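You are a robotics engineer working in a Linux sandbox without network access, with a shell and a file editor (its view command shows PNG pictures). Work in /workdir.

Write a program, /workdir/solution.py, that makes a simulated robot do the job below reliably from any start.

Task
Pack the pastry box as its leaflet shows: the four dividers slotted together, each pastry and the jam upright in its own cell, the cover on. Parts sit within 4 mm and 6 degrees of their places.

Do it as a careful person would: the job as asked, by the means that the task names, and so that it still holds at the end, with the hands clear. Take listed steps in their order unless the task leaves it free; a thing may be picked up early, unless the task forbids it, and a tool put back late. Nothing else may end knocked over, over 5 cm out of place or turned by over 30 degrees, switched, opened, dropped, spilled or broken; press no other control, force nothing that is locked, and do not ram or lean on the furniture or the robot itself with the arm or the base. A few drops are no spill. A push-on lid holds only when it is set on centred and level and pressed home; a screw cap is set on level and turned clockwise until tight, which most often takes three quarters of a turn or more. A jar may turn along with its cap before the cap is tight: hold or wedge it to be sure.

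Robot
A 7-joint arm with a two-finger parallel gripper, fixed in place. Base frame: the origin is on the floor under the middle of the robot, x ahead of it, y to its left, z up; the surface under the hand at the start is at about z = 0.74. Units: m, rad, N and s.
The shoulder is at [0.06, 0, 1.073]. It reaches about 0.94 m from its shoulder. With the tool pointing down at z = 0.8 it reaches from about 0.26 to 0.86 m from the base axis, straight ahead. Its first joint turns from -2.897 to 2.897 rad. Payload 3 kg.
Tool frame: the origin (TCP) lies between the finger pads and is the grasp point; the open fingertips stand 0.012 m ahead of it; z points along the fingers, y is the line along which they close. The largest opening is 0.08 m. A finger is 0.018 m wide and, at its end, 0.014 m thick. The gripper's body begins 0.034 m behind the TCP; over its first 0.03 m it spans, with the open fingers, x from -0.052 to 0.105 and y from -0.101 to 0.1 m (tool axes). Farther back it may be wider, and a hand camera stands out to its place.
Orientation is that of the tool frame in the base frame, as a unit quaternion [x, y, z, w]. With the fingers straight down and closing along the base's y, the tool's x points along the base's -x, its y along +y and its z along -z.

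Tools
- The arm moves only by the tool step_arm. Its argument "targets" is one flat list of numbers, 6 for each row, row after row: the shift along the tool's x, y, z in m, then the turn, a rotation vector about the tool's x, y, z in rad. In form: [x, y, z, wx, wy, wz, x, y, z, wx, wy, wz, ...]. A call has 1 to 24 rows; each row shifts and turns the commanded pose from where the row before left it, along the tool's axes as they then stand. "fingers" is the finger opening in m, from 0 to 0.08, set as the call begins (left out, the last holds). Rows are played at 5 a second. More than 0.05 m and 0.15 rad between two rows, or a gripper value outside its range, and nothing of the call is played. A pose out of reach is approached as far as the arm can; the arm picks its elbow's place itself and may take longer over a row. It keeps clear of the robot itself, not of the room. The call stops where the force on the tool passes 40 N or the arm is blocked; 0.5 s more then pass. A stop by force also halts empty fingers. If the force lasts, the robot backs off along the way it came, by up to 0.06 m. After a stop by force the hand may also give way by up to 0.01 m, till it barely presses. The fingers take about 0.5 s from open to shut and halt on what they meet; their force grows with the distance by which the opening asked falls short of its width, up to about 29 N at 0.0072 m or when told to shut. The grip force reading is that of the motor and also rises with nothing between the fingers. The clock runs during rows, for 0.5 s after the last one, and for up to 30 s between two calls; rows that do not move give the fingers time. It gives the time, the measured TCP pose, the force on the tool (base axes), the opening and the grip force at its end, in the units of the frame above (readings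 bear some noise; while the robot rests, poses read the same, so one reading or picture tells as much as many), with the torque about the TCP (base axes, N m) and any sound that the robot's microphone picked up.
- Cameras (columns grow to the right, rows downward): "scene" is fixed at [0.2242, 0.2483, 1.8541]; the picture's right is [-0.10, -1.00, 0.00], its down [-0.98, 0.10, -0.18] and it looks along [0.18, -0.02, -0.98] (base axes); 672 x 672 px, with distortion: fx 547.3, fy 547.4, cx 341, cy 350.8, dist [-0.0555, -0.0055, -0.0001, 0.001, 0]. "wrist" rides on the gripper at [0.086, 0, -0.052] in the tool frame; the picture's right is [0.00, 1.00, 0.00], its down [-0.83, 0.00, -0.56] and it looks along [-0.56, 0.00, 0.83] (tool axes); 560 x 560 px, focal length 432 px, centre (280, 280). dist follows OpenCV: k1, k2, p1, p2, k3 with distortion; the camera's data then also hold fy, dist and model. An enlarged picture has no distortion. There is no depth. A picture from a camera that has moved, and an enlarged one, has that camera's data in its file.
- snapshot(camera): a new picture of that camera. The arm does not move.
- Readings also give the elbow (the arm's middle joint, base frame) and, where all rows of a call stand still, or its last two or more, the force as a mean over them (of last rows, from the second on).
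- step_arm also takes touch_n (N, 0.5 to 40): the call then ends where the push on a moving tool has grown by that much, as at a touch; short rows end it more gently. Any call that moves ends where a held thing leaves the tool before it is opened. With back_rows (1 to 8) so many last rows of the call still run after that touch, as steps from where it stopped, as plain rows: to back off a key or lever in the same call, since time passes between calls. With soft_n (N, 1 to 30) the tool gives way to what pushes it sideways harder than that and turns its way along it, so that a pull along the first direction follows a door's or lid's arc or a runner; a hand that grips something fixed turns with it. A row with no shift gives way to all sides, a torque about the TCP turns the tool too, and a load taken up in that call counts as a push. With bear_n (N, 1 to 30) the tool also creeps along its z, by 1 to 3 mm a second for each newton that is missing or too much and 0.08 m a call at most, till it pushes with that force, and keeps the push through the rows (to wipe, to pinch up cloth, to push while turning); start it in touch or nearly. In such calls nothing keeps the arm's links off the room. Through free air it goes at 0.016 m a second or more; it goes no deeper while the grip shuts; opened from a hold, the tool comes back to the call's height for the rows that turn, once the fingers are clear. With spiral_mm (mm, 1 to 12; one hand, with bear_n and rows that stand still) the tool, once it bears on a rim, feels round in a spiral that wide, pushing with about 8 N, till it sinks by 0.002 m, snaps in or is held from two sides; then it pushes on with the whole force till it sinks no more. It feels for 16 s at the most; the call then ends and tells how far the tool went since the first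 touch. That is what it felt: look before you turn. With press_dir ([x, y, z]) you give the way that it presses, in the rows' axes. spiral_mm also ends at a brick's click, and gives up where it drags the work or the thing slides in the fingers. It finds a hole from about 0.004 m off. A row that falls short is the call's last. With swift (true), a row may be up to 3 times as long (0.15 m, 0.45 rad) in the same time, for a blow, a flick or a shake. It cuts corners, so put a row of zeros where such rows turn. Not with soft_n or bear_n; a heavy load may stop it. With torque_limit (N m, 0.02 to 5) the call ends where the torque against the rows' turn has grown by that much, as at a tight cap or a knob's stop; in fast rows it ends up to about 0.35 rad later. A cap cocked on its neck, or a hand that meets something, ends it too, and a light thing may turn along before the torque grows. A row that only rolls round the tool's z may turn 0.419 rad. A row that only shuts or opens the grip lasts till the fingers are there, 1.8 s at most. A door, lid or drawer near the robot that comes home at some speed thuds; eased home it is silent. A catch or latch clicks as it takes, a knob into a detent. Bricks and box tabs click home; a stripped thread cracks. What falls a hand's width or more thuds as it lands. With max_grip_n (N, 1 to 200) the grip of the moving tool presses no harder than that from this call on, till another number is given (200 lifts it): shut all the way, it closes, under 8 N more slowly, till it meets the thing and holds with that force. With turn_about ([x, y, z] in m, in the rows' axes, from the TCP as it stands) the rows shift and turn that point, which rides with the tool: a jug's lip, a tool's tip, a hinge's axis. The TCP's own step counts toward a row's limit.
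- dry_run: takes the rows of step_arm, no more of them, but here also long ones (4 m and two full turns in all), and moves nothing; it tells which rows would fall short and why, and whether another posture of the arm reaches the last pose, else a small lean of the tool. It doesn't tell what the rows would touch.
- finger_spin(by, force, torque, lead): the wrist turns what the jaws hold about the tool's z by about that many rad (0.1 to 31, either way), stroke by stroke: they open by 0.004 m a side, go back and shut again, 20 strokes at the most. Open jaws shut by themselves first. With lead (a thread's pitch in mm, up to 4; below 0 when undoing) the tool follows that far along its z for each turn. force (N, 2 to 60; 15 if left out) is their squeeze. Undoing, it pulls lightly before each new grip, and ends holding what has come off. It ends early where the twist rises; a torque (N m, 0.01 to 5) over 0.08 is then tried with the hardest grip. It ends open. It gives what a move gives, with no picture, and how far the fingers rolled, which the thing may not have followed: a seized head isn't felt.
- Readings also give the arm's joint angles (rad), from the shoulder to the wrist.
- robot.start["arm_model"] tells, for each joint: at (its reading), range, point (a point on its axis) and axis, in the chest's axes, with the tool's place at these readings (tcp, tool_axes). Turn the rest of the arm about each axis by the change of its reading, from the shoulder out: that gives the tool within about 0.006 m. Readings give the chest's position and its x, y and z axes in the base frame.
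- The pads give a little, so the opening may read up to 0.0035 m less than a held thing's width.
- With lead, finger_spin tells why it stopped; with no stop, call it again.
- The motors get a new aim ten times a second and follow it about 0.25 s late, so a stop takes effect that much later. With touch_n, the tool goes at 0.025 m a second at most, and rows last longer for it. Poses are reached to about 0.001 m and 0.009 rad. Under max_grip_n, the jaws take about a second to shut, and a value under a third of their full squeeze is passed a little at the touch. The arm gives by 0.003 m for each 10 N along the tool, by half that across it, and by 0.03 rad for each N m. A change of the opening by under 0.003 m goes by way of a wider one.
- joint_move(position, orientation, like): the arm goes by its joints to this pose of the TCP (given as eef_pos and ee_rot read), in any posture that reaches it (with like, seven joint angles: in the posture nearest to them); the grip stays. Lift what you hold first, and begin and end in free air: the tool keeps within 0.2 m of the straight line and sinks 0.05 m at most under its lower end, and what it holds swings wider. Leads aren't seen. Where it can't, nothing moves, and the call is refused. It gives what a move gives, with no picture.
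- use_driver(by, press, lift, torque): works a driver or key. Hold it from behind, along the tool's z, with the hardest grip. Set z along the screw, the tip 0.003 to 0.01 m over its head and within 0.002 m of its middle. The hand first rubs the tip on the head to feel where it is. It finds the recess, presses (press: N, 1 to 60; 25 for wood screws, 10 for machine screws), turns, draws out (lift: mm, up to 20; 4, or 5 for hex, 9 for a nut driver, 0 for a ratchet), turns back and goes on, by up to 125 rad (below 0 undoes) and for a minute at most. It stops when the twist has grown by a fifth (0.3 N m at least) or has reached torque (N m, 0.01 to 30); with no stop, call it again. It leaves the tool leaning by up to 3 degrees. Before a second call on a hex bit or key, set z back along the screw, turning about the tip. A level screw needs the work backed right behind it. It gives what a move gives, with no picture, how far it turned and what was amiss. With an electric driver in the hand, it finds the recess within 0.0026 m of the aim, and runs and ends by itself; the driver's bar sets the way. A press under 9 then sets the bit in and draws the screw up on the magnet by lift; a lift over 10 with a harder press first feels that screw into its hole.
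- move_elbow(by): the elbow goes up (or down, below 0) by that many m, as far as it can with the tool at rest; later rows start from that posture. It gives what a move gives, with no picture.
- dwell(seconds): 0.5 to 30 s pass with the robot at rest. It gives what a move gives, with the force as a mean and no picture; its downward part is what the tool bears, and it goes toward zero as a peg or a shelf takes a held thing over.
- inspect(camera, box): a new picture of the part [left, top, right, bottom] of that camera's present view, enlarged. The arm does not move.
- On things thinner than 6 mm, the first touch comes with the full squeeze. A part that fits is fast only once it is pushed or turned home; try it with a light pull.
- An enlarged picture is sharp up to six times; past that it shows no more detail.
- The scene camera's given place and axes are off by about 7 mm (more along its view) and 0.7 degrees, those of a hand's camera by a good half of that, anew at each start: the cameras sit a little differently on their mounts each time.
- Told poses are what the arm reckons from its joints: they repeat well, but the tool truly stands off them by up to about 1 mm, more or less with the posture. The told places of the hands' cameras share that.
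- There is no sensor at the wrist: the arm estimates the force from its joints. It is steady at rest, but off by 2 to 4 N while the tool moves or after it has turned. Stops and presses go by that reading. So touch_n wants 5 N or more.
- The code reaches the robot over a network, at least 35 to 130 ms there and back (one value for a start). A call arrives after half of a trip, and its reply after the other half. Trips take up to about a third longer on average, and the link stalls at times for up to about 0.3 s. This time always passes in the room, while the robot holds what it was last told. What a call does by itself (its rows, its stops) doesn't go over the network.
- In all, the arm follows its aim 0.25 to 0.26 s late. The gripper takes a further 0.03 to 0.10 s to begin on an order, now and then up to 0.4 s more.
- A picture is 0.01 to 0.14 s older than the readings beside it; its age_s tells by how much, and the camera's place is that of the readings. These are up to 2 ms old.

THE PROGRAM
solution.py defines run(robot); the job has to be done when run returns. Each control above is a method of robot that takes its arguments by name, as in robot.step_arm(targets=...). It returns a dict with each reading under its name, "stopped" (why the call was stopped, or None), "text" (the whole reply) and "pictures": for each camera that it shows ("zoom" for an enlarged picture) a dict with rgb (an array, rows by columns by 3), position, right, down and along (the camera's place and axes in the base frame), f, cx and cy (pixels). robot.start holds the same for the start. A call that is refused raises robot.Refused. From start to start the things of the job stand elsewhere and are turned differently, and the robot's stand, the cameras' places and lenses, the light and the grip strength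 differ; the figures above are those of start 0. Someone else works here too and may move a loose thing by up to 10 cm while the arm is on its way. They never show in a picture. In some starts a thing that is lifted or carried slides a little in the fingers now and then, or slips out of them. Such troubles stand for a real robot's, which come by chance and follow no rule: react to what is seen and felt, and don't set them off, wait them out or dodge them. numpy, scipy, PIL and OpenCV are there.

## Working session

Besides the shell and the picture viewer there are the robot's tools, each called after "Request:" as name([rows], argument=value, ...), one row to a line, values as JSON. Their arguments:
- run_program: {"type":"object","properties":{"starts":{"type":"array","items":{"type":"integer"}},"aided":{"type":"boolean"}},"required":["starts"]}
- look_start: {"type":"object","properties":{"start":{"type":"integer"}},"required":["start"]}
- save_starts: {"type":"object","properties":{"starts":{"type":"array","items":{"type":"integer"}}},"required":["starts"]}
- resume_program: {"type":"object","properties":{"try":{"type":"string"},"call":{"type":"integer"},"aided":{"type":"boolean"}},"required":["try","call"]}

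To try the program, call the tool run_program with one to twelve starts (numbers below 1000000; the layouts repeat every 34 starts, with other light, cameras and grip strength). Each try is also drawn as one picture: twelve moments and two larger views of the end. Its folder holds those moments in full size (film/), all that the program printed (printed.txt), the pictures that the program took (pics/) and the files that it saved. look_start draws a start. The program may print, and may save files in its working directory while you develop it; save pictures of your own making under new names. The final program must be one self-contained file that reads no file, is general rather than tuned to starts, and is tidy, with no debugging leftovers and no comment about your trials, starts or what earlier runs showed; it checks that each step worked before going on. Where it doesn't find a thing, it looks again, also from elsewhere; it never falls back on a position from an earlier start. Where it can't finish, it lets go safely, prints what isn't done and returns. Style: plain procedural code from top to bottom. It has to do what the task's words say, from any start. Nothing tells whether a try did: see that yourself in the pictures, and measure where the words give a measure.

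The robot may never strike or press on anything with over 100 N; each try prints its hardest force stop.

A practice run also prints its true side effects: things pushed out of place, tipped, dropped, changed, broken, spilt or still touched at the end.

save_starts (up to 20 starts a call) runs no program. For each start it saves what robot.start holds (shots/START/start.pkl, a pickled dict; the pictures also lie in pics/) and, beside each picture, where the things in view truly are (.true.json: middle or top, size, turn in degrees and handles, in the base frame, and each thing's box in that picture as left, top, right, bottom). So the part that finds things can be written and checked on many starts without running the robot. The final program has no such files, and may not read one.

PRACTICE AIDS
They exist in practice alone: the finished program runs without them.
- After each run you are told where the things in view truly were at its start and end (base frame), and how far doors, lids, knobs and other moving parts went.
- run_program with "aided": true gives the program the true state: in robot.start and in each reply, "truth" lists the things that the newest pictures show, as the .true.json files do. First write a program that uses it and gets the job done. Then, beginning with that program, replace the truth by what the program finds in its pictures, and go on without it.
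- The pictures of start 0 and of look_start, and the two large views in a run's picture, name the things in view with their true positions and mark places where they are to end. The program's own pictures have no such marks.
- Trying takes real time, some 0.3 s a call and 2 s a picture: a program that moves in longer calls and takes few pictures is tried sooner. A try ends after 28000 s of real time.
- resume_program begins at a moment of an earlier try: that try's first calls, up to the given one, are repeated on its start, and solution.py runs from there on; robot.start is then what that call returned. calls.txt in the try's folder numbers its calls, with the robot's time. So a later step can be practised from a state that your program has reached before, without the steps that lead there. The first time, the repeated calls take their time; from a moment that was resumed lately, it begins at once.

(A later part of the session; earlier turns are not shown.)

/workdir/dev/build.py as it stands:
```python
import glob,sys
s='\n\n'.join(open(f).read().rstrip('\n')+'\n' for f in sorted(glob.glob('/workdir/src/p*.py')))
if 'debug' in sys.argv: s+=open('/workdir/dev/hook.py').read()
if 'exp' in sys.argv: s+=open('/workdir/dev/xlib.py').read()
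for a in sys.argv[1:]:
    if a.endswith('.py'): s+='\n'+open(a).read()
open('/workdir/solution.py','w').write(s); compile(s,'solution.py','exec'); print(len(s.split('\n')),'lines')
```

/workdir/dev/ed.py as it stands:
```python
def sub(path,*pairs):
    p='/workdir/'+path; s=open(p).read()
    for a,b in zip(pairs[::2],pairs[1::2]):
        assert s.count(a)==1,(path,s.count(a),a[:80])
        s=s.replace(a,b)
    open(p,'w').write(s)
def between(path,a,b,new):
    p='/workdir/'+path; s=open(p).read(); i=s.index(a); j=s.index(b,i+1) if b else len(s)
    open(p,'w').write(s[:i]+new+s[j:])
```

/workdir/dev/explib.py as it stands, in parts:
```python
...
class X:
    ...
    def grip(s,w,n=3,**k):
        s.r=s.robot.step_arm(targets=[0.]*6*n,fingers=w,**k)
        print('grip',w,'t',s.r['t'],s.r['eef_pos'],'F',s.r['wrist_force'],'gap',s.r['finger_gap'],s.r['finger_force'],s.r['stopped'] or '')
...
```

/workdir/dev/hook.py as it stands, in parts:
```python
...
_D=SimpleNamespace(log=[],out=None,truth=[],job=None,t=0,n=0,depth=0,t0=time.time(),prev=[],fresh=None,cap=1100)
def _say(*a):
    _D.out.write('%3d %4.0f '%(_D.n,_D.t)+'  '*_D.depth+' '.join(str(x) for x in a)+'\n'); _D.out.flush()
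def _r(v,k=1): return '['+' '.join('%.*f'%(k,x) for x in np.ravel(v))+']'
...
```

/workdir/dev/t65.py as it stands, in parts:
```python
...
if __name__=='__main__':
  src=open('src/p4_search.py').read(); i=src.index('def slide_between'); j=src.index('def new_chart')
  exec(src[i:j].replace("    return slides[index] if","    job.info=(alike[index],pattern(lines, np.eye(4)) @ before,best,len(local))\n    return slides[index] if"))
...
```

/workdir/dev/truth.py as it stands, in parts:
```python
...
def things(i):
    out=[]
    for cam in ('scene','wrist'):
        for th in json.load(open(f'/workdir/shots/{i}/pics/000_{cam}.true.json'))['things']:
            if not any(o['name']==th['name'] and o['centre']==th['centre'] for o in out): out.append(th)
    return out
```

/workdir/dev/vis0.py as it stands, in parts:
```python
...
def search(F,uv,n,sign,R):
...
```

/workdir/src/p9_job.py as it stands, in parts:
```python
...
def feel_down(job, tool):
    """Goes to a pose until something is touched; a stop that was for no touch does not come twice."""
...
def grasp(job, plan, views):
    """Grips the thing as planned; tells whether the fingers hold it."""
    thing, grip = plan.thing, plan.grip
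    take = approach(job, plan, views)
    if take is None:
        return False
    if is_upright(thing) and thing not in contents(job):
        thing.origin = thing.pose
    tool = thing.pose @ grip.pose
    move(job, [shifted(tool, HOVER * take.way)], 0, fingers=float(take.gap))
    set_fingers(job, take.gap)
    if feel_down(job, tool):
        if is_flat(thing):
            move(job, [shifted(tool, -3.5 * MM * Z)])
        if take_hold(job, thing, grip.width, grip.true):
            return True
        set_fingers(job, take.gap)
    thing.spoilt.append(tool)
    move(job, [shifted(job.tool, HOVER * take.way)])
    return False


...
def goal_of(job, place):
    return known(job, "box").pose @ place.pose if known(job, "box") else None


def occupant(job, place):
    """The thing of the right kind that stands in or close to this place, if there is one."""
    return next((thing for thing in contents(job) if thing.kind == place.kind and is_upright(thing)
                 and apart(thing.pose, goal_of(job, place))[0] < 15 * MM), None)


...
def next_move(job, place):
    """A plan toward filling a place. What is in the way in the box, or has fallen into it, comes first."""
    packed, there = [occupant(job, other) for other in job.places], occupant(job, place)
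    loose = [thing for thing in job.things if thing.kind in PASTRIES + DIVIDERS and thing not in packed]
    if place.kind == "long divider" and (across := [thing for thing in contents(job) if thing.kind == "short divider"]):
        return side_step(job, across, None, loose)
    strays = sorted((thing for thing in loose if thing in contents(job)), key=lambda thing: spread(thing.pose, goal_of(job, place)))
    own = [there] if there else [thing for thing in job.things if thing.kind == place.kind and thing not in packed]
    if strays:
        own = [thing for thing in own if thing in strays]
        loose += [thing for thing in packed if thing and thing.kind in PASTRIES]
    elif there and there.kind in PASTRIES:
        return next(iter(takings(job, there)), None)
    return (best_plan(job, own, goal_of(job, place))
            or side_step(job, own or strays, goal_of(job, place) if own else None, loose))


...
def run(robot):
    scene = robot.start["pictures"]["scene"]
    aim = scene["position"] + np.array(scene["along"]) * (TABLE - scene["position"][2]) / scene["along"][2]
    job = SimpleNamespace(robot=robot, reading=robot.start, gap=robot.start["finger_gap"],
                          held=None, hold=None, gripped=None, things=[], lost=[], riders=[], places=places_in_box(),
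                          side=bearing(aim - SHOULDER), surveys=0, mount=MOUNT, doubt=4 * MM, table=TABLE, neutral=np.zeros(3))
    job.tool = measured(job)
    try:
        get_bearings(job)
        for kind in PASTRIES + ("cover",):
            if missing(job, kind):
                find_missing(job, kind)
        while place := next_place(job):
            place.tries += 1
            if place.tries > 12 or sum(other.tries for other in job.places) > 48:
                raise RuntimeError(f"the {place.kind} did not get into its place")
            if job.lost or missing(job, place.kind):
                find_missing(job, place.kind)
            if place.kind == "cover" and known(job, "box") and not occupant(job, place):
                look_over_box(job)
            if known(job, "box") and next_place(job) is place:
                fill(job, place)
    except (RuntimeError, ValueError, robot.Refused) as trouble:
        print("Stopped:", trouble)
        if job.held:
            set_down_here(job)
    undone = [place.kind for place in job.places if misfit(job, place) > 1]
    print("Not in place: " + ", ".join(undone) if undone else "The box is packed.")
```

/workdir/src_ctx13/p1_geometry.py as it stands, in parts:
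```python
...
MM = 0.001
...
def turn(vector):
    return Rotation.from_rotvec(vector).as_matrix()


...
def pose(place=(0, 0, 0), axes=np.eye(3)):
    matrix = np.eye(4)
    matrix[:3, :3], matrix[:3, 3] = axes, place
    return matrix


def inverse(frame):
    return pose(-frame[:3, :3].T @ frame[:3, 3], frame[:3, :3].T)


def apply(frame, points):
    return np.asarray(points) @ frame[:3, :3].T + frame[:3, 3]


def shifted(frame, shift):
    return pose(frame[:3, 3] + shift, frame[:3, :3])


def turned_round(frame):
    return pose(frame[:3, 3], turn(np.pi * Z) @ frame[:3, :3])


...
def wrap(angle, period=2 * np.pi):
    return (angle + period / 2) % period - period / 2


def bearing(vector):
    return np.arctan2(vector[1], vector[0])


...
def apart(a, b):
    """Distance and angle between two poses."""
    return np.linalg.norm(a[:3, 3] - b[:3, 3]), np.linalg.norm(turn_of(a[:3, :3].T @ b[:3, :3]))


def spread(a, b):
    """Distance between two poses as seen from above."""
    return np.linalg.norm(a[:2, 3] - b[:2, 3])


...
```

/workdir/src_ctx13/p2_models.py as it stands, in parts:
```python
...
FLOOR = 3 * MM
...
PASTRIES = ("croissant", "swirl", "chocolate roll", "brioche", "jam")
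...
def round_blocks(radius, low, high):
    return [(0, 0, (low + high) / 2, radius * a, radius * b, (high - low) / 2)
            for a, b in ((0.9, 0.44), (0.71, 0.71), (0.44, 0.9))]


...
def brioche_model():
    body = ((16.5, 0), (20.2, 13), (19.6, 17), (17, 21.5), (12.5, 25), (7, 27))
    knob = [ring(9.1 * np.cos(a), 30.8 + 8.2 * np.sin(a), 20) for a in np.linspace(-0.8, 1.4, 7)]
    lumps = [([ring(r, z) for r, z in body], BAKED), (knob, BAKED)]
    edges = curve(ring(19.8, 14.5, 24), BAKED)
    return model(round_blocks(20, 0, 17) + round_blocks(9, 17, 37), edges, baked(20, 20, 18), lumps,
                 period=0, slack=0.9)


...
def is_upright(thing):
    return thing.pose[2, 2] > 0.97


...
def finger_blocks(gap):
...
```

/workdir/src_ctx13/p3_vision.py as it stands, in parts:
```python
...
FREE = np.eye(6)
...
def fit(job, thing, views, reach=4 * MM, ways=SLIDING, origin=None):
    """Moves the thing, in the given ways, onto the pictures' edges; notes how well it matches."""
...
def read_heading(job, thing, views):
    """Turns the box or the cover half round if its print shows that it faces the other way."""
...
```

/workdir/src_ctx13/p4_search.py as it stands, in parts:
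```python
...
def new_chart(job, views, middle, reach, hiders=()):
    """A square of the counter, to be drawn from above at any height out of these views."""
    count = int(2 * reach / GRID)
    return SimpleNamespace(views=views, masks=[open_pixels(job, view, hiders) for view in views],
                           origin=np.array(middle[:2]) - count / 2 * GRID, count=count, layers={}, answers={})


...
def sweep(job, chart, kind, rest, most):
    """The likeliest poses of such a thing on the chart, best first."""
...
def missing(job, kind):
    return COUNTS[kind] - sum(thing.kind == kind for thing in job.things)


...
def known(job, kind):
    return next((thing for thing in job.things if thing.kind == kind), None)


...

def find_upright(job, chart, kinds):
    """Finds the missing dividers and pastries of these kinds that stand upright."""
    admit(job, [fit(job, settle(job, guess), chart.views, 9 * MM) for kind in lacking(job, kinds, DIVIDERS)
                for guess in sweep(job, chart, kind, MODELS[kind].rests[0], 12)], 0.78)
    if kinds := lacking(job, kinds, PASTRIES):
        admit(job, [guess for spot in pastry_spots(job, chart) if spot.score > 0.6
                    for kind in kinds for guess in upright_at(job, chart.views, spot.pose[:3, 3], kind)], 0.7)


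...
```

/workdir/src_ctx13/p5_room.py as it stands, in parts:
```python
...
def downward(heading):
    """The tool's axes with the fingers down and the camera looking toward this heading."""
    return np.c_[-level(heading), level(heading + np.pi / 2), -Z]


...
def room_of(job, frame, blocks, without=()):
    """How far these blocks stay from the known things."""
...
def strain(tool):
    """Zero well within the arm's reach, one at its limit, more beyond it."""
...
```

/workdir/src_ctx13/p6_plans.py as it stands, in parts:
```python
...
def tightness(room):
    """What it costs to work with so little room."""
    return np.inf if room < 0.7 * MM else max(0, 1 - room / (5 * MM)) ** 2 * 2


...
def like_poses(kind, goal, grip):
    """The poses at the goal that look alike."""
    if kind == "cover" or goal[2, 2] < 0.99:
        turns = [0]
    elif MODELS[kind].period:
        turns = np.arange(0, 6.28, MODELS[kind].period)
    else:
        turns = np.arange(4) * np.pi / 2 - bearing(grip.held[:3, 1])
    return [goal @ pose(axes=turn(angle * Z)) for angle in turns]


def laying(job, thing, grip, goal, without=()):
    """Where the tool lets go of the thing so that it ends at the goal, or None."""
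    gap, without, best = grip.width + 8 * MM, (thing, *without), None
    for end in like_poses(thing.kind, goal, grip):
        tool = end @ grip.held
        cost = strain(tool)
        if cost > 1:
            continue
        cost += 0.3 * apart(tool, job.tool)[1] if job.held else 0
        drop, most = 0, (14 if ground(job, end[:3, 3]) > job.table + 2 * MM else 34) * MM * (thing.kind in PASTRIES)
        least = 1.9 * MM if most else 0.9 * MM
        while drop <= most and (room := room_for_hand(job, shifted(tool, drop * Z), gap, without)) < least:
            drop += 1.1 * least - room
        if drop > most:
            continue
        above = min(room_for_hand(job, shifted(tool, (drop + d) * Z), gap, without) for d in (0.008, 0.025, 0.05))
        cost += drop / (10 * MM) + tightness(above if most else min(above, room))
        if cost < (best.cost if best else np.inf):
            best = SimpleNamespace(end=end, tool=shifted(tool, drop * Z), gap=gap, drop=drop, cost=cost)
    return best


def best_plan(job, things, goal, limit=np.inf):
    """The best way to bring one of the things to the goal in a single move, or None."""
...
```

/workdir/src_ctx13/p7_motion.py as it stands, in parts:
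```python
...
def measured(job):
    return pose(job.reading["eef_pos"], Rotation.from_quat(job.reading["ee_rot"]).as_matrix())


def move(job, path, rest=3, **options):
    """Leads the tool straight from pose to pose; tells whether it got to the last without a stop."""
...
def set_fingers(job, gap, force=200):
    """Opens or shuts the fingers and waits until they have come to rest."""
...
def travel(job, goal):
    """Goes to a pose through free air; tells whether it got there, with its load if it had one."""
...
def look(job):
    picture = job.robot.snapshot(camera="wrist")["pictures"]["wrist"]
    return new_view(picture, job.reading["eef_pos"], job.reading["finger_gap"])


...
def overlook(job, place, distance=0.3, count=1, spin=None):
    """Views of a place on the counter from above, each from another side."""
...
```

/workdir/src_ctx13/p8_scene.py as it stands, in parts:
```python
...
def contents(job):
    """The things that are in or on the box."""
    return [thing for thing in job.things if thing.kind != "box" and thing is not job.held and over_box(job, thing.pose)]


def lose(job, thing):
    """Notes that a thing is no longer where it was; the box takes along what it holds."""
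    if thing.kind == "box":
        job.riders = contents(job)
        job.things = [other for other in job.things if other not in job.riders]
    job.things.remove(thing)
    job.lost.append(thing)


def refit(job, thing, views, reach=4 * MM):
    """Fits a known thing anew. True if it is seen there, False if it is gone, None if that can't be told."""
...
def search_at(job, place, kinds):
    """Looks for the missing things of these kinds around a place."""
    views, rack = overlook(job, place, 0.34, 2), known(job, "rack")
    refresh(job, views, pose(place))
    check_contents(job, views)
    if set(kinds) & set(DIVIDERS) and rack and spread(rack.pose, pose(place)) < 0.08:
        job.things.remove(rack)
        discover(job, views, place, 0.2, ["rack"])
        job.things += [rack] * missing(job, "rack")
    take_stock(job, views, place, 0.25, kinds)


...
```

```bash
cd /workdir && python - <<'E'
import sys; sys.path.insert(0,'dev')
from ed import *
sub('src/p4_search.py','''def find_upright(job, chart, kinds):''','''def fallen_cover(job, chart):
    """The likeliest pose of a cover that may lie aslant on top of other things."""
    guesses = [guess for rise in (0, 18, 36) for guess in sweep(job, chart, "cover", pose(rise * MM * Z), 2)]
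    for guess, reach in itertools.product(guesses, (24, 12, 5)):
        fit(job, guess, chart.views, reach * MM, FREE, apply(guess.pose, 49 * MM * Z))
    cover = max(guesses, key=lambda guess: guess.match * min(1, guess.seen / 0.4))
    read_heading(job, cover, chart.views)
    return cover


def find_upright(job, chart, kinds):''')
sub('src/p8_scene.py','''    views, rack = overlook(job, place, 0.34, 2), known(job, "rack")
''','''    views, rack = overlook(job, place, 0.34, 2), known(job, "rack")
    for lost in job.lost:
        if lost.kind == "cover" and missing(job, "cover"):
            cover = fallen_cover(job, new_chart(job, views, place, 0.3))
            cover.origin = lost.origin
            job.things += [cover] if cover.match > 0.62 and cover.seen > 0.3 else []
''','''def lose(job, thing):''','''def propped_cover(job):
    """The cover, if it rests on other things and neither on the counter nor on its seat."""
    cover = known(job, "cover")
    return cover if cover and cover.pose[2, 3] > job.table + 4.5 * MM else None


def lose(job, thing):''')
sub('src/p9_job.py','''    if is_upright(thing) and thing not in contents(job):
''','''    if is_upright(thing) and thing not in contents(job) and thing is not propped_cover(job):
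''','''    if place.kind == "long divider" and (across''','''    if (cover := propped_cover(job)) and cover.origin is not None and (plan := best_plan(job, [cover], cover.origin)):
        plan.spot = cover.origin
        return plan
    if place.kind == "long divider" and (across''',
'''            if place.kind == "cover" and known(job, "box") and not occupant(job, place):''',
'''            if place.kind == "cover" and known(job, "box") and not occupant(job, place) and not propped_cover(job):''')
sub('src/p6_plans.py','''np.arange(4) * np.pi / 2 - bearing''','''np.arange(8) * np.pi / 4 - bearing''',
'''    gap, without, best = grip.width + 8 * MM, (thing, *without), None
''','''    gap, without, best = grip.width + (6 if thing.kind in PASTRIES else 8) * MM, (thing, *without), None
    firm = [other for other in job.things if other.kind not in PASTRIES or other in without]
''','''        cost += drop / (10 * MM) + tightness(above if most else min(above, room))
''','''        beside = room_of(job, shifted(tool, drop * Z), finger_blocks(gap), firm) - MM if most else room
        cost += drop / (10 * MM) + tightness(min(above, beside))
''')
sub('src/p2_models.py','round_blocks(20, 0, 17) + round_blocks(9, 17, 37)','round_blocks(20, 0, 17) + round_blocks(16, 17, 22) + round_blocks(9, 22, 37)')
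E
cat dev/xlib.py | head -40; grep -n "without=()" src/*.py; grep -n "laying(" src/*.py
```

```text
import os,re
np.set_printoptions(precision=1,suppress=True,linewidth=200)
NAMES={'pastry box':'box','box cover':'cover','pastry pan':'pan','leaflet':'leaflet','long divider':'long divider','short divider':'short divider','mini chocolate roll':'chocolate roll','mini cinnamon swirl':'swirl','mini croissant':'croissant','mini brioche':'brioche','mini jam pot':'jam'}
def true_things(truth):
    out=[]
    for t in truth:
        k=NAMES.get(t['name'])
        if not k: continue
        c=np.array(t['centre']); R=turn(np.radians(t['yaw'])*Z)
        if k in DIVIDERS:
            P=pose(c,R@turn(np.pi/2*X) if 45<t['tilt']<135 else R)
        elif k=='leaflet': P=pose([c[0],c[1],.74]-R[:,1]*.0965,R)@MODELS[k].rests[0]
        else: P=pose([c[0],c[1],t['foot_top_z'][0]],R)
        out.append(new_thing(k,P))
    S=sorted([t for t in out if t.kind=='short divider'],key=lambda t:np.hypot(t.pose[0,3]-.06,t.pose[1,3]))
    if len(S)==2 and abs(spread(S[0].pose,S[1].pose)-.03)<.003 and S[0].pose[2,3]<.7525:
        y=unit(S[1].pose[:3,3]-S[0].pose[:3,3]); a=bearing(S[0].pose[:3,0]); y2=level(a+np.pi/2)
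        if y2@y<0: y2=-y2
        c=(S[0].pose[:3,3]+S[1].pose[:3,3])/2-.03*y2; c[2]=.74
        out.append(new_thing('rack',pose(c,np.c_[np.cross(y2,Z),y2,Z])))
    return out

def xjob(robot):
    job=SimpleNamespace(robot=robot,reading=robot.start,gap=.08,held=None,hold=None,things=[],lost=[],contents=[],mistakes=[],side=.8,mount=MOUNT,doubt=.001,table=.74,neutral=np.array([5,.17,.34]))
    job.tool=measured(job); job.things=true_things([t for t in robot.start['truth'] if not(t['name']=='leaflet' and t['centre'][0]<0.3 and t['centre'][1]>.9)])
    m=re.search(r'start(\d+)',os.getcwd()); job.number=int(m.group(1)) if m else None
    return job
def nearest(job,name,p):
    return min([t for t in job.reading['truth'] if name in t['name']],key=lambda t:np.linalg.norm(np.array(t['centre'])-p))
def snap(job,name):
    r=job.robot.snapshot(camera='wrist'); cv2.imwrite(name+'.png',r['pictures']['wrist']['rgb'][:,:,::-1]); return r
src/p5_room.py:23:def room_of(job, frame, blocks, without=()):
src/p5_room.py:42:def room_for_hand(job, tool, gap, without=()):
src/p6_plans.py:122:def taking(job, thing, grip, without=()):
src/p6_plans.py:154:def laying(job, thing, grip, goal, without=()):
src/p6_plans.py:193:def takings(job, thing, without=()):
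src/p6_plans.py:154:def laying(job, thing, grip, goal, without=()):
src/p6_plans.py:186:            lay = take and grip.cost + take.cost < limit and laying(job, thing, grip, goal)
src/p6_plans.py:237:               and laying(job, thing, grip, end))
src/p6_plans.py:256:                and room_for_hand(job, tool, 36 * MM, [thing]) > 0 and laying(job, thing, grip, end)):
src/p9_job.py:147:        last, lay = lay, goal is not None and laying(job, thing, holding(job), goal)
```

```bash
cd /workdir && python - <<'E'
import sys; sys.path.insert(0,'dev')
from ed import *
sub('src/p6_plans.py','def laying(job, thing, grip, goal, without=()):','def laying(job, thing, grip, goal):',
'* MM, (thing, *without), None\n    firm = [other for other in job.things if other.kind not in PASTRIES or other in without]','* MM, [thing], None\n    firm = without + [other for other in job.things if other.kind not in PASTRIES]')
E
cat > dev/x9.py <<'E'
import re
_N=int(re.search(r'start(\d+)',os.getcwd()).group(1)); _rng=np.random.default_rng(_N)
def _true(name,p):
    u=min([t for t in _D.truth if name in t['name']],key=lambda t:np.linalg.norm(np.array(t['centre'])-p)); return pose(u['centre'],turn(np.radians(u['yaw'])*Z)),u['tilt']
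def places_in_box(): return [SimpleNamespace(kind='chocolate roll',pose=pose(FLOOR*Z),tries=0,mends=0)]
def fill(job,place,f=fill):
    f(job,place)
    th=occupant(job,place)
    if not th: return
    ops=list(itertools.product((90,0),(22.3,23.5),('shut2','shut6','pos0','pos2')))*2
    for k,(across,tips,mode) in enumerate(ops):
        set_fingers(job,.06); box=known(job,'box')
        grip=pose(np.array([0,0,tips+12])*MM,downward(np.radians(across-90)))
        grip=min((grip,turned_round(grip)),key=lambda g:strain(th.pose@g)+.1*apart(th.pose@g,job.tool)[1])
        travel(job,shifted(th.pose@grip,.06*Z)); v=look(job); refit(job,th,[v],6*MM); refit(job,box,[v],3*MM); b0=box.pose; p0=th.pose
        tool=th.pose@grip; width=(31.5 if across else 46)*MM
        off=apply(inverse(th.pose),goal_of(job,place)[:3,3]); ax=1 if across else 0
        d=np.zeros(3); d[ax]=4*MM*(np.sign(off[ax]) or 1); tw=np.radians(9)*-np.sign(wrap(bearing(th.pose[:3,0])-bearing(box.pose[:3,0]),np.pi))*(k>=16)
        target=th.pose@pose(d,turn(tw*Z))
        move(job,[shifted(tool,.03*Z)],0,fingers=float(width+.012)); set_fingers(job,width+.012); feel_down(job,tool)
        if mode[0]=='s': set_fingers(job,0,int(mode[-1]))
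        else: set_fingers(job,width-int(mode[-1])*MM,6)
        g0=job.gap; dz=measured(job)[2,3]-tool[2,3]
        move(job,[between(tool,target@grip,s) for s in (.33,.67,1)],touch_n=8); g1=job.reading['finger_gap']; F=job.reading['wrist_force']
        set_fingers(job,width+.008); move(job,[shifted(job.tool,.06*Z)]); v=look(job); refit(job,th,[v],7*MM); refit(job,box,[v],3*MM)
        e=inverse(target)@th.pose; tr,tilt=_true('choc',th.pose[:3,3])
        _say('OP across%d tip%.1f %s turn%.0f gap %.1f %.1f dz %.1f Fz %.1f | left %s %.1f tilt%d m%.2f box %.1f'%(across,tips,mode,np.degrees(tw),g0/MM,g1/MM,dz/MM,F[2],_r(e[:2,3]/MM*np.where(d[:2]<0,-1,1)),np.degrees(wrap(bearing(e[:3,0]),np.pi))*(np.sign(tw) or 1),tilt,th.match,spread(b0,box.pose)/MM))
    raise RuntimeError('done')
E
python dev/build.py debug dev/x9.py
```

```text
2344 lines
```

Request:
run_program(starts=[2001,142,21], aided=true)

```text
start 2001: the program ran to its end; ended at 652 s after 429 calls; force stops 0; side effects: none; picture: runs/030_start2001/film.png
truly, at the start (base frame, m): pastry box middle [0.36, 0.37, 0.752], turned 84.0 degrees; long divider middle [0.229, 0.607, 0.75], turned -46.0 degrees; short divider middle [0.301, 0.654, 0.752], turned -45.0 degrees; long divider middle [0.279, 0.633, 0.752], turned -45.0 degrees; short divider middle [0.322, 0.675, 0.752], turned -45.0 degrees; mini chocolate roll middle [0.519, 0.204, 0.757], turned 0.0 degrees; mini cinnamon swirl middle [0.823, 0.253, 0.755], turned -110.0 degrees; mini croissant middle [0.577, 0.286, 0.757], turned 147.0 degrees; mini brioche middle [0.433, 0.078, 0.759], turned 133.0 degrees; mini jam pot middle [0.556, -0.04, 0.761], turned -113.0 degrees; mini brioche middle [0.602, 0.189, 0.761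], turned 152.0 degrees; mini croissant middle [0.514, 0.108, 0.757], turned -52.0 degrees; mini cinnamon swirl middle [0.506, 0.006, 0.755], turned 35.0 degrees; mini chocolate roll middle [0.686, 0.178, 0.757], turned -37.0 degrees; box cover middle [0.143, 0.518, 0.779], turned -41.0 degrees; pastry pan middle [0.581, 0.175, 0.753], turned -45.0 degrees
truly, at the end (base frame, m): pastry box middle [0.361, 0.371, 0.752], turned 84.0 degrees; long divider middle [0.229, 0.607, 0.75], turned -46.0 degrees; short divider middle [0.301, 0.654, 0.752], turned -45.0 degrees; long divider middle [0.279, 0.633, 0.752], turned -45.0 degrees; short divider middle [0.322, 0.675, 0.752], turned -45.0 degrees; mini chocolate roll middle [0.363, 0.369, 0.758], turned 84.0 degrees; mini cinnamon swirl middle [0.823, 0.253, 0.755], turned -110.0 degrees; mini croissant middle [0.577, 0.286, 0.757], turned 147.0 degrees; mini brioche middle [0.433, 0.078, 0.759], turned 133.0 degrees; mini jam pot middle [0.556, -0.04, 0.761], turned -113.0 degrees; mini brioche middle [0.602, 0.189, 0.761], turned 152.0 degrees; mini croissant middle [0.514, 0.108, 0.757], turned -52.0 degrees; mini cinnamon swirl middle [0.506, 0.006, 0.755], turned 35.0 degrees; mini chocolate roll middle [0.686, 0.178, 0.757], turned -37.0 degrees; box cover middle [0.143, 0.518, 0.779], turned -41.0 degrees; pastry pan middle [0.581, 0.175, 0.753], turned -45.0 degrees
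Stopped: done
The box is packed.

start 142: the program ran to its end; ended at 690 s after 457 calls; force stops 0; side effects: none; picture: runs/030_start142/film.png
truly, at the start (base frame, m): pastry box middle [0.391, 0.476, 0.752], turned 29.0 degrees; long divider middle [0.262, 0.678, 0.752], turned -45.0 degrees; short divider middle [0.301, 0.725, 0.752], turned -45.0 degrees; long divider middle [0.279, 0.704, 0.752], turned -45.0 degrees; short divider middle [0.322, 0.746, 0.752], turned -45.0 degrees; mini chocolate roll middle [0.477, 0.243, 0.757], turned -38.0 degrees; mini cinnamon swirl middle [0.554, 0.305, 0.756], turned 53.0 degrees; mini croissant middle [0.64, 0.292, 0.757], turned -12.0 degrees; mini brioche middle [0.355, 0.252, 0.759], turned 159.0 degrees; mini jam pot middle [0.725, 0.189, 0.761], turned -47.0 degrees; mini brioche middle [0.548, 0.051, 0.759], turned -109.0 degrees; mini croissant middle [0.437, 0.161, 0.756], turned 73.0 degrees; mini cinnamon swirl middle [0.699, 0.393, 0.755], turned -84.0 degrees; mini chocolate roll middle [0.603, 0.176, 0.757], turned -36.0 degrees; box cover middle [0.121, 0.594, 0.779], turned -148.0 degrees; pastry pan middle [0.581, 0.246, 0.753], turned -45.0 degrees
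truly, at the end (base frame, m): pastry box middle [0.391, 0.477, 0.752], turned 29.0 degrees; long divider middle [0.262, 0.678, 0.752], turned -45.0 degrees; short divider middle [0.301, 0.725, 0.752], turned -45.0 degrees; long divider middle [0.279, 0.704, 0.752], turned -45.0 degrees; short divider middle [0.322, 0.746, 0.752], turned -45.0 degrees; mini chocolate roll middle [0.477, 0.243, 0.757], turned -38.0 degrees; mini cinnamon swirl middle [0.554, 0.305, 0.756], turned 53.0 degrees; mini croissant middle [0.64, 0.292, 0.757], turned -12.0 degrees; mini brioche middle [0.355, 0.252, 0.759], turned 159.0 degrees; mini jam pot middle [0.725, 0.189, 0.761], turned -47.0 degrees; mini brioche middle [0.548, 0.051, 0.759], turned -109.0 degrees; mini croissant middle [0.437, 0.161, 0.756], turned 73.0 degrees; mini cinnamon swirl middle [0.699, 0.393, 0.755], turned -84.0 degrees; mini chocolate roll middle [0.393, 0.471, 0.758], turned 34.0 degrees; box cover middle [0.121, 0.594, 0.779], turned -148.0 degrees; leaflet middle [0.575, 0.719, 0.873], turned -55.0 degrees
Stopped: done
Not in place: chocolate roll

start 21: the program ran to its end; ended at 648 s after 426 calls; force stops 0; side effects: none; picture: runs/030_start21/film.png
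truly, at the start (base frame, m): pastry box middle [0.492, 0.363, 0.752], turned 76.0 degrees; long divider middle [0.295, 0.575, 0.752], turned -43.0 degrees; short divider middle [0.371, 0.583, 0.752], turned -45.0 degrees; long divider middle [0.35, 0.562, 0.752], turned -45.0 degrees; short divider middle [0.392, 0.605, 0.752], turned -45.0 degrees; mini chocolate roll middle [0.62, 0.181, 0.757], turned -134.0 degrees; mini cinnamon swirl middle [0.314, 0.239, 0.755], turned -10.0 degrees; mini croissant middle [0.659, 0.235, 0.757], turned -38.0 degrees; mini brioche middle [0.564, 0.133, 0.761], turned 156.0 degrees; mini jam pot middle [0.458, 0.06, 0.761], turned 153.0 degrees; mini brioche middle [0.541, -0.019, 0.759], turned 159.0 degrees; mini croissant middle [0.418, 0.143, 0.756], turned 146.0 degrees; mini cinnamon swirl middle [0.726, 0.198, 0.756], turned 8.0 degrees; mini chocolate roll middle [0.756, 0.103, 0.757], turned 29.0 degrees; box cover middle [0.228, 0.451, 0.779], turned 134.0 degrees; pastry pan middle [0.662, 0.131, 0.753], turned -42.0 degrees
truly, at the end (base frame, m): pastry box middle [0.493, 0.363, 0.752], turned 76.0 degrees; long divider middle [0.295, 0.575, 0.752], turned -43.0 degrees; short divider middle [0.371, 0.583, 0.752], turned -45.0 degrees; long divider middle [0.35, 0.562, 0.752], turned -45.0 degrees; short divider middle [0.392, 0.605, 0.752], turned -45.0 degrees; mini chocolate roll middle [0.492, 0.366, 0.758], turned -97.0 degrees; mini cinnamon swirl middle [0.314, 0.239, 0.755], turned -10.0 degrees; mini croissant middle [0.659, 0.235, 0.757], turned -38.0 degrees; mini brioche middle [0.564, 0.133, 0.761], turned 156.0 degrees; mini jam pot middle [0.458, 0.06, 0.761], turned 153.0 degrees; mini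 brioche middle [0.541, -0.019, 0.759], turned 159.0 degrees; mini croissant middle [0.418, 0.143, 0.756], turned 146.0 degrees; mini cinnamon swirl middle [0.726, 0.198, 0.756], turned 8.0 degrees; mini chocolate roll middle [0.756, 0.103, 0.757], turned 29.0 degrees; box cover middle [0.228, 0.451, 0.779], turned 134.0 degrees; leaflet middle [0.717, 0.495, 0.873], turned -46.0 degrees
Stopped: done
The box is packed.
```

```bash
cd /workdir; python - <<'E'
import re,glob
R={}
for d in sorted(glob.glob('runs/030*')):
    for l in open(d+'/debug.txt'):
        m=re.search(r'OP (\S+) (\S+) (\S+) turn(\S+) gap (\S+) (\S+) dz (\S+) Fz (\S+) \| left \[(\S+) (\S+)\] (\S+) tilt(\d+) m(\S+) box (\S+)',l)
        if m:
            g=m.groups(); R.setdefault((g[0],g[1],g[2],'T' if g[3].lstrip('-')!='0' else '-'),[]).append('%4.1f>%4.1f F%4.1f [%4.1f %4.1f %4.1f]t%s b%s'%(*map(float,(g[4],g[5],g[7],g[8],g[9],g[10])),g[11],g[13]))
for k in sorted(R): print(k[0][6:].rjust(2),k[1][3:],k[2].ljust(5),k[3],' | '.join(R[k]))
E
```

```text
 0 22.3 pos0  - 45.6>46.0 F-2.1 [-0.6 -0.4 -0.2]t0 b0.3 | 46.7>46.7 F 0.1 [-0.2 -0.0 -1.0]t0 b0.1 | 45.9>46.1 F-0.8 [-0.2  0.9 -0.1]t0 b0.4
 0 22.3 pos0  T 47.3>46.5 F-1.6 [ 0.9 -0.1 -5.1]t0 b0.0 | 46.7>46.7 F 0.3 [ 0.6  0.5 -6.4]t0 b0.1 | 46.3>46.3 F-1.6 [-0.1  0.2 -5.8]t0 b0.0
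 0 22.3 pos2  - 44.8>44.8 F 2.9 [-0.2  1.2 -1.3]t0 b0.3 | 45.0>44.8 F 3.3 [ 0.7  0.5 -1.1]t0 b0.4 | 45.5>45.5 F-2.5 [ 0.2 -0.4 -0.0]t0 b0.1
 0 22.3 pos2  T 45.0>45.0 F 2.8 [ 1.0 -0.0 -1.7]t0 b0.4 | 45.0>44.6 F 3.4 [ 0.4 -0.5 -2.3]t0 b0.2 | 45.4>45.4 F 1.4 [-0.3  0.4 -0.7]t0 b0.3
 0 22.3 shut2 - 45.2>45.2 F-0.1 [-0.5  0.6  0.0]t0 b0.1 | 45.0>45.2 F 3.0 [ 0.2 -0.2  0.1]t0 b0.4 | 46.1>46.1 F 0.3 [ 0.1 -0.3  0.0]t0 b0.3
 0 22.3 shut2 T 45.0>45.0 F 1.3 [-0.6  1.1  0.6]t0 b0.1 | 45.6>45.8 F-0.1 [ 0.0 -0.7 -0.4]t0 b0.1 | 45.7>45.7 F-0.1 [ 0.4  1.6 -0.0]t0 b0.4
 0 22.3 shut6 - 45.4>45.4 F 0.7 [ 0.1 -0.8  0.5]t0 b0.2 | 44.1>44.5 F 5.7 [ 0.1 -1.1 -2.7]t0 b0.2 | 45.7>45.7 F-0.2 [ 0.3 -0.2 -0.6]t0 b0.3
 0 22.3 shut6 T 45.0>44.6 F 1.6 [ 0.3  0.1  0.0]t0 b0.2 | 45.2>45.2 F 0.6 [ 0.7 -0.1 -0.0]t0 b0.1 | 45.2>45.2 F 1.7 [-0.5 -0.7  0.6]t0 b0.0
 0 23.5 pos0  - 45.2>45.4 F 0.1 [ 0.7  0.5 -1.4]t0 b0.1 | 45.4>45.2 F 0.1 [-0.7 -1.3 -3.3]t0 b0.2 | 46.3>46.3 F-0.9 [-0.5  0.0 -2.4]t0 b0.2
 0 23.5 pos0  T 46.0>46.2 F-1.0 [-0.4  1.5 -5.3]t0 b0.3 | 45.8>45.8 F 0.2 [ 0.4 -0.2 -2.1]t0 b0.1 | 46.3>46.1 F 1.0 [-0.4 -0.2 -7.1]t0 b0.2
 0 23.5 pos2  - 43.5>43.9 F 7.4 [-1.4  1.3 -1.5]t0 b0.1 | 44.8>44.6 F 1.9 [-0.3 -1.6 -1.8]t0 b0.2 | 44.8>44.8 F 3.5 [-0.2  1.5 -3.3]t0 b0.2
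 0 23.5 pos2  T 44.5>44.6 F 4.1 [-0.2  1.2 -2.9]t0 b0.1 | 44.5>44.6 F 2.8 [-0.7 -0.2 -3.4]t0 b0.2 | 43.7>45.5 F 3.4 [-0.7 -0.1 -3.4]t0 b0.2
 0 23.5 shut2 - 45.2>45.0 F 0.7 [ 0.0  0.7 -2.8]t0 b0.2 | 44.8>44.8 F 1.1 [ 0.5 -0.6 -2.9]t0 b0.3 | 45.2>45.2 F-0.9 [ 0.5  1.3 -2.5]t0 b0.2
 0 23.5 shut2 T 45.2>44.3 F 4.4 [ 0.4  2.3  0.0]t0 b0.1 | 45.0>45.2 F-0.6 [ 0.8 -1.0  0.9]t0 b0.3 | 45.4>45.4 F-0.5 [-1.0  0.4  2.6]t0 b0.2
 0 23.5 shut6 - 44.1>44.3 F 2.8 [-0.6  1.7 -1.0]t0 b0.2 | 44.1>44.3 F 3.4 [-0.3 -1.4 -1.1]t0 b0.1 | 45.4>45.4 F-1.0 [ 0.1  0.3  0.6]t0 b0.3
 0 23.5 shut6 T 36.3>31.4 F 3.6 [-8.8 -0.7 -5.8]t0 b0.1 | 43.9>43.9 F 3.6 [-0.6 -0.3 -1.7]t0 b0.1 | 45.2>44.1 F 3.9 [ 0.8  0.3 -2.9]t0 b0.3
90 22.3 pos0  - 31.5>31.0 F 1.1 [-0.6  0.4  1.2]t0 b0.4 | 31.5>31.2 F 1.6 [-0.3 -0.7  1.6]t0 b0.1 | 31.9>31.9 F-1.2 [-0.8 -1.2  1.2]t0 b0.5
90 22.3 pos0  T 31.5>31.4 F-1.8 [ 0.1  0.8  1.2]t0 b0.1 | 31.5>31.4 F-0.3 [-0.1 -0.2 -0.3]t0 b0.3 | 31.7>31.5 F 0.8 [-0.7 -1.6 -1.6]t0 b0.2
90 22.3 pos2  - 29.8>36.5 F 0.7 [ 0.1 -2.3 -0.1]t0 b0.5 | 29.8>29.8 F 5.5 [-0.6  1.4  1.5]t0 b0.3 | 31.1>30.1 F 2.0 [ 0.8  0.8  0.8]t0 b0.2
90 22.3 pos2  T 31.4>31.4 F 0.4 [-0.6 -0.1  1.3]t0 b0.2 | 29.8>29.3 F 1.3 [-0.4 -2.0 -2.2]t0 b0.4 | 31.0>29.9 F 2.2 [ 0.9  0.6  0.9]t0 b0.2
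90 22.3 shut2 - 29.1>26.0 F 4.6 [-0.1 -2.9 -0.4]t0 b0.1 | 28.9>25.5 F 5.5 [-0.4 -1.3  0.1]t0 b0.3 | 30.6>30.2 F 3.3 [ 0.2  1.1  1.4]t0 b0.3
90 22.3 shut2 T 31.2>30.8 F 3.1 [ 0.4 -1.1  0.1]t0 b0.2 | 31.5>31.5 F 0.4 [-0.7 -0.5 -0.2]t0 b0.1 | 31.1>30.8 F 0.9 [ 0.3  1.3  0.1]t0 b0.0
90 22.3 shut6 - 27.6>27.7 F10.1 [-0.4 -0.3  0.7]t0 b0.3 | 29.3>29.5 F 6.8 [ 0.2 -3.2  0.4]t0 b0.1 | 31.0>30.8 F 4.0 [ 0.7 -0.8  1.3]t0 b0.2
90 22.3 shut6 T 24.7>20.3 F 5.9 [-1.9 -2.1 -4.4]t0 b0.4 | 28.9>29.3 F 5.9 [ 0.5  0.4 -0.9]t0 b0.3 | 28.6>29.0 F 6.2 [ 1.0 -0.8 -2.2]t0 b0.1
90 23.5 pos0  - 31.7>31.7 F-4.1 [ 0.3 -0.1 -1.4]t0 b0.3 | 32.3>32.3 F-0.7 [-0.1 -1.3  1.8]t0 b0.3 | 32.0>32.0 F 0.2 [ 0.1  0.0 -0.2]t0 b0.1
90 23.5 pos0  T 31.7>31.7 F 1.2 [ 0.9 -0.5 -5.6]t0 b0.4 | 31.5>31.5 F-0.8 [ 0.9 -0.7 -2.2]t0 b0.3 | 32.2>32.2 F 0.1 [ 0.7 -1.4 -3.7]t0 b0.3
90 23.5 pos2  - 29.3>30.0 F 1.2 [-0.6 -1.1  1.6]t0 b0.4 | 29.6>29.6 F 2.1 [ 0.3 -0.8  1.3]t0 b0.1 | 29.0>29.2 F 3.8 [ 1.0  1.2 -0.5]t0 b0.2
90 23.5 pos2  T 29.5>29.5 F 3.2 [ 0.0 -0.5  0.9]t0 b0.0 | 29.3>29.5 F 1.9 [ 1.8  1.5 -0.9]t0 b0.3 | 29.2>30.1 F 3.9 [-0.5  1.5 -1.3]t0 b0.1
90 23.5 shut2 - 29.3>29.5 F 3.5 [ 0.7 -1.7  1.5]t0 b0.2 | 28.9>29.3 F 4.5 [ 0.1 -1.7  0.9]t0 b0.1 | 29.2>29.3 F 3.4 [-0.0 -1.6  1.6]t0 b0.3
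90 23.5 shut2 T 27.7>27.7 F 6.4 [-0.7 -1.8 -3.1]t0 b0.1 | 27.2>23.2 F 4.1 [-0.4 -1.0 -6.6]t0 b0.3 | 29.2>29.3 F 1.0 [-0.8 -0.5 -1.8]t0 b0.3
90 23.5 shut6 - 21.9>16.3 F 6.9 [-0.1 -4.9 -1.1]t0 b0.5 | 22.4>18.6 F 3.6 [ 0.2 -5.2 -3.9]t0 b0.2 | 24.7>18.5 F 3.4 [ 3.1  1.5  0.7]t0 b0.5
90 23.5 shut6 T 25.1>25.3 F11.1 [ 0.0  0.6  1.7]t0 b0.4 |  0.0> 0.0 F 3.4 [-0.2 -5.7 -10.1]t0 b0.6 | 22.7>16.9 F 6.5 [ 0.7 -2.2 -10.6]t0 b0.4
```

```bash
cd /workdir && sed -e "s/kind='chocolate roll'/kind='croissant'/; s/_true('choc'/_true('crois'/; s/ops=list.*/ops=list(itertools.product((90,),(22.3,23.5),('pos0','pos1','pos2','pos3')))*3/; s/\*(k>=16)/*(k>=8)/; s/,np.pi))\*(k/,2*np.pi))*(k/" dev/x9.py > dev/x10.py && grep -n "tw=" dev/x10.py | cut -c1-250 && python dev/build.py debug dev/x10.py
```

```text
18:        d=np.zeros(3); d[ax]=4*MM*(np.sign(off[ax]) or 1); tw=np.radians(9)*-np.sign(wrap(bearing(th.pose[:3,0])-bearing(box.pose[:3,0]),2*np.pi))*(k>=8)
2344 lines
```

Request:
run_program(starts=[2001,142,21], aided=true)

```text
start 2001: the program ran to its end; ended at 509 s after 326 calls; force stops 0; side effects: none; picture: runs/031_start2001/film.png
truly, at the start (base frame, m): pastry box middle [0.36, 0.37, 0.752], turned 84.0 degrees; long divider middle [0.229, 0.607, 0.75], turned -46.0 degrees; short divider middle [0.301, 0.654, 0.752], turned -45.0 degrees; long divider middle [0.279, 0.633, 0.752], turned -45.0 degrees; short divider middle [0.322, 0.675, 0.752], turned -45.0 degrees; mini chocolate roll middle [0.519, 0.204, 0.757], turned 0.0 degrees; mini cinnamon swirl middle [0.823, 0.253, 0.755], turned -110.0 degrees; mini croissant middle [0.577, 0.286, 0.757], turned 147.0 degrees; mini brioche middle [0.433, 0.078, 0.759], turned 133.0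 degrees; mini jam pot middle [0.556, -0.04, 0.761], turned -113.0 degrees; mini brioche middle [0.602, 0.189, 0.761], turned 152.0 degrees; mini croissant middle [0.514, 0.108, 0.757], turned -52.0 degrees; mini cinnamon swirl middle [0.506, 0.006, 0.755], turned 35.0 degrees; mini chocolate roll middle [0.686, 0.178, 0.757], turned -37.0 degrees; box cover middle [0.143, 0.518, 0.779], turned -41.0 degrees; pastry pan middle [0.581, 0.175, 0.753], turned -45.0 degrees
truly, at the end (base frame, m): pastry box middle [0.36, 0.37, 0.752], turned 84.0 degrees; long divider middle [0.229, 0.607, 0.75], turned -46.0 degrees; short divider middle [0.301, 0.654, 0.752], turned -45.0 degrees; long divider middle [0.279, 0.633, 0.752], turned -45.0 degrees; short divider middle [0.322, 0.675, 0.752], turned -45.0 degrees; mini chocolate roll middle [0.519, 0.204, 0.757], turned 0.0 degrees; mini cinnamon swirl middle [0.823, 0.253, 0.755], turned -110.0 degrees; mini croissant middle [0.364, 0.367, 0.759], turned 80.0 degrees; mini brioche middle [0.433, 0.078, 0.759], turned 133.0 degrees; mini jam pot middle [0.556, -0.04, 0.761], turned -113.0 degrees; mini brioche middle [0.602, 0.189, 0.761], turned 152.0 degrees; mini croissant middle [0.514, 0.108, 0.757], turned -52.0 degrees; mini cinnamon swirl middle [0.506, 0.006, 0.755], turned 35.0 degrees; mini chocolate roll middle [0.686, 0.178, 0.757], turned -37.0 degrees; box cover middle [0.143, 0.518, 0.779], turned -41.0 degrees; pastry pan middle [0.581, 0.175, 0.753], turned -45.0 degrees
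Stopped: done
Not in place: croissant

start 142: the program ran to its end; ended at 544 s after 352 calls; force stops 0; side effects: none; picture: runs/031_start142/film.png
truly, at the start (base frame, m): pastry box middle [0.391, 0.476, 0.752], turned 29.0 degrees; long divider middle [0.262, 0.678, 0.752], turned -45.0 degrees; short divider middle [0.301, 0.725, 0.752], turned -45.0 degrees; long divider middle [0.279, 0.704, 0.752], turned -45.0 degrees; short divider middle [0.322, 0.746, 0.752], turned -45.0 degrees; mini chocolate roll middle [0.477, 0.243, 0.757], turned -38.0 degrees; mini cinnamon swirl middle [0.554, 0.305, 0.756], turned 53.0 degrees; mini croissant middle [0.64, 0.292, 0.757], turned -12.0 degrees; mini brioche middle [0.355, 0.252, 0.759], turned 159.0 degrees; mini jam pot middle [0.725, 0.189, 0.761], turned -47.0 degrees; mini brioche middle [0.548, 0.051, 0.759], turned -109.0 degrees; mini croissant middle [0.437, 0.161, 0.756], turned 73.0 degrees; mini cinnamon swirl middle [0.699, 0.393, 0.755], turned -84.0 degrees; mini chocolate roll middle [0.603, 0.176, 0.757], turned -36.0 degrees; box cover middle [0.121, 0.594, 0.779], turned -148.0 degrees; pastry pan middle [0.581, 0.246, 0.753], turned -45.0 degrees
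truly, at the end (base frame, m): pastry box middle [0.39, 0.476, 0.752], turned 29.0 degrees; long divider middle [0.262, 0.678, 0.752], turned -45.0 degrees; short divider middle [0.301, 0.725, 0.752], turned -45.0 degrees; long divider middle [0.279, 0.704, 0.752], turned -45.0 degrees; short divider middle [0.322, 0.746, 0.752], turned -45.0 degrees; mini chocolate roll middle [0.477, 0.243, 0.757], turned -38.0 degrees; mini cinnamon swirl middle [0.554, 0.305, 0.756], turned 53.0 degrees; mini croissant middle [0.388, 0.477, 0.759], turned 33.0 degrees; mini brioche middle [0.355, 0.252, 0.759], turned 159.0 degrees; mini jam pot middle [0.725, 0.189, 0.761], turned -47.0 degrees; mini brioche middle [0.548, 0.051, 0.759], turned -109.0 degrees; mini croissant middle [0.437, 0.161, 0.756], turned 73.0 degrees; mini cinnamon swirl middle [0.699, 0.393, 0.755], turned -84.0 degrees; mini chocolate roll middle [0.603, 0.176, 0.757], turned -36.0 degrees; box cover middle [0.121, 0.594, 0.779], turned -148.0 degrees; leaflet middle [0.575, 0.719, 0.873], turned -55.0 degrees
Stopped: done
The box is packed.

start 21: the program ran to its end; ended at 527 s after 337 calls; force stops 0; side effects: none; picture: runs/031_start21/film.png
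truly, at the start (base frame, m): pastry box middle [0.492, 0.363, 0.752], turned 76.0 degrees; long divider middle [0.295, 0.575, 0.752], turned -43.0 degrees; short divider middle [0.371, 0.583, 0.752], turned -45.0 degrees; long divider middle [0.35, 0.562, 0.752], turned -45.0 degrees; short divider middle [0.392, 0.605, 0.752], turned -45.0 degrees; mini chocolate roll middle [0.62, 0.181, 0.757], turned -134.0 degrees; mini cinnamon swirl middle [0.314, 0.239, 0.755], turned -10.0 degrees; mini croissant middle [0.659, 0.235, 0.757], turned -38.0 degrees; mini brioche middle [0.564, 0.133, 0.761], turned 156.0 degrees; mini jam pot middle [0.458, 0.06, 0.761], turned 153.0 degrees; mini brioche middle [0.541, -0.019, 0.759], turned 159.0 degrees; mini croissant middle [0.418, 0.143, 0.756], turned 146.0 degrees; mini cinnamon swirl middle [0.726, 0.198, 0.756], turned 8.0 degrees; mini chocolate roll middle [0.756, 0.103, 0.757], turned 29.0 degrees; box cover middle [0.228, 0.451, 0.779], turned 134.0 degrees; pastry pan middle [0.662, 0.131, 0.753], turned -42.0 degrees
truly, at the end (base frame, m): pastry box middle [0.492, 0.363, 0.752], turned 76.0 degrees; long divider middle [0.295, 0.575, 0.752], turned -43.0 degrees; short divider middle [0.371, 0.583, 0.752], turned -45.0 degrees; long divider middle [0.35, 0.562, 0.752], turned -45.0 degrees; short divider middle [0.392, 0.605, 0.752], turned -45.0 degrees; mini chocolate roll middle [0.62, 0.181, 0.757], turned -134.0 degrees; mini cinnamon swirl middle [0.314, 0.239, 0.755], turned -10.0 degrees; mini croissant middle [0.659, 0.235, 0.757], turned -38.0 degrees; mini brioche middle [0.564, 0.133, 0.761], turned 156.0 degrees; mini jam pot middle [0.458, 0.06, 0.761], turned 153.0 degrees; mini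 brioche middle [0.541, -0.019, 0.759], turned 159.0 degrees; mini croissant middle [0.492, 0.363, 0.759], turned 74.0 degrees; mini cinnamon swirl middle [0.726, 0.198, 0.756], turned 8.0 degrees; mini chocolate roll middle [0.756, 0.103, 0.757], turned 29.0 degrees; box cover middle [0.228, 0.451, 0.779], turned 134.0 degrees; leaflet middle [0.717, 0.495, 0.873], turned -46.0 degrees
Stopped: done
The box is packed.
```

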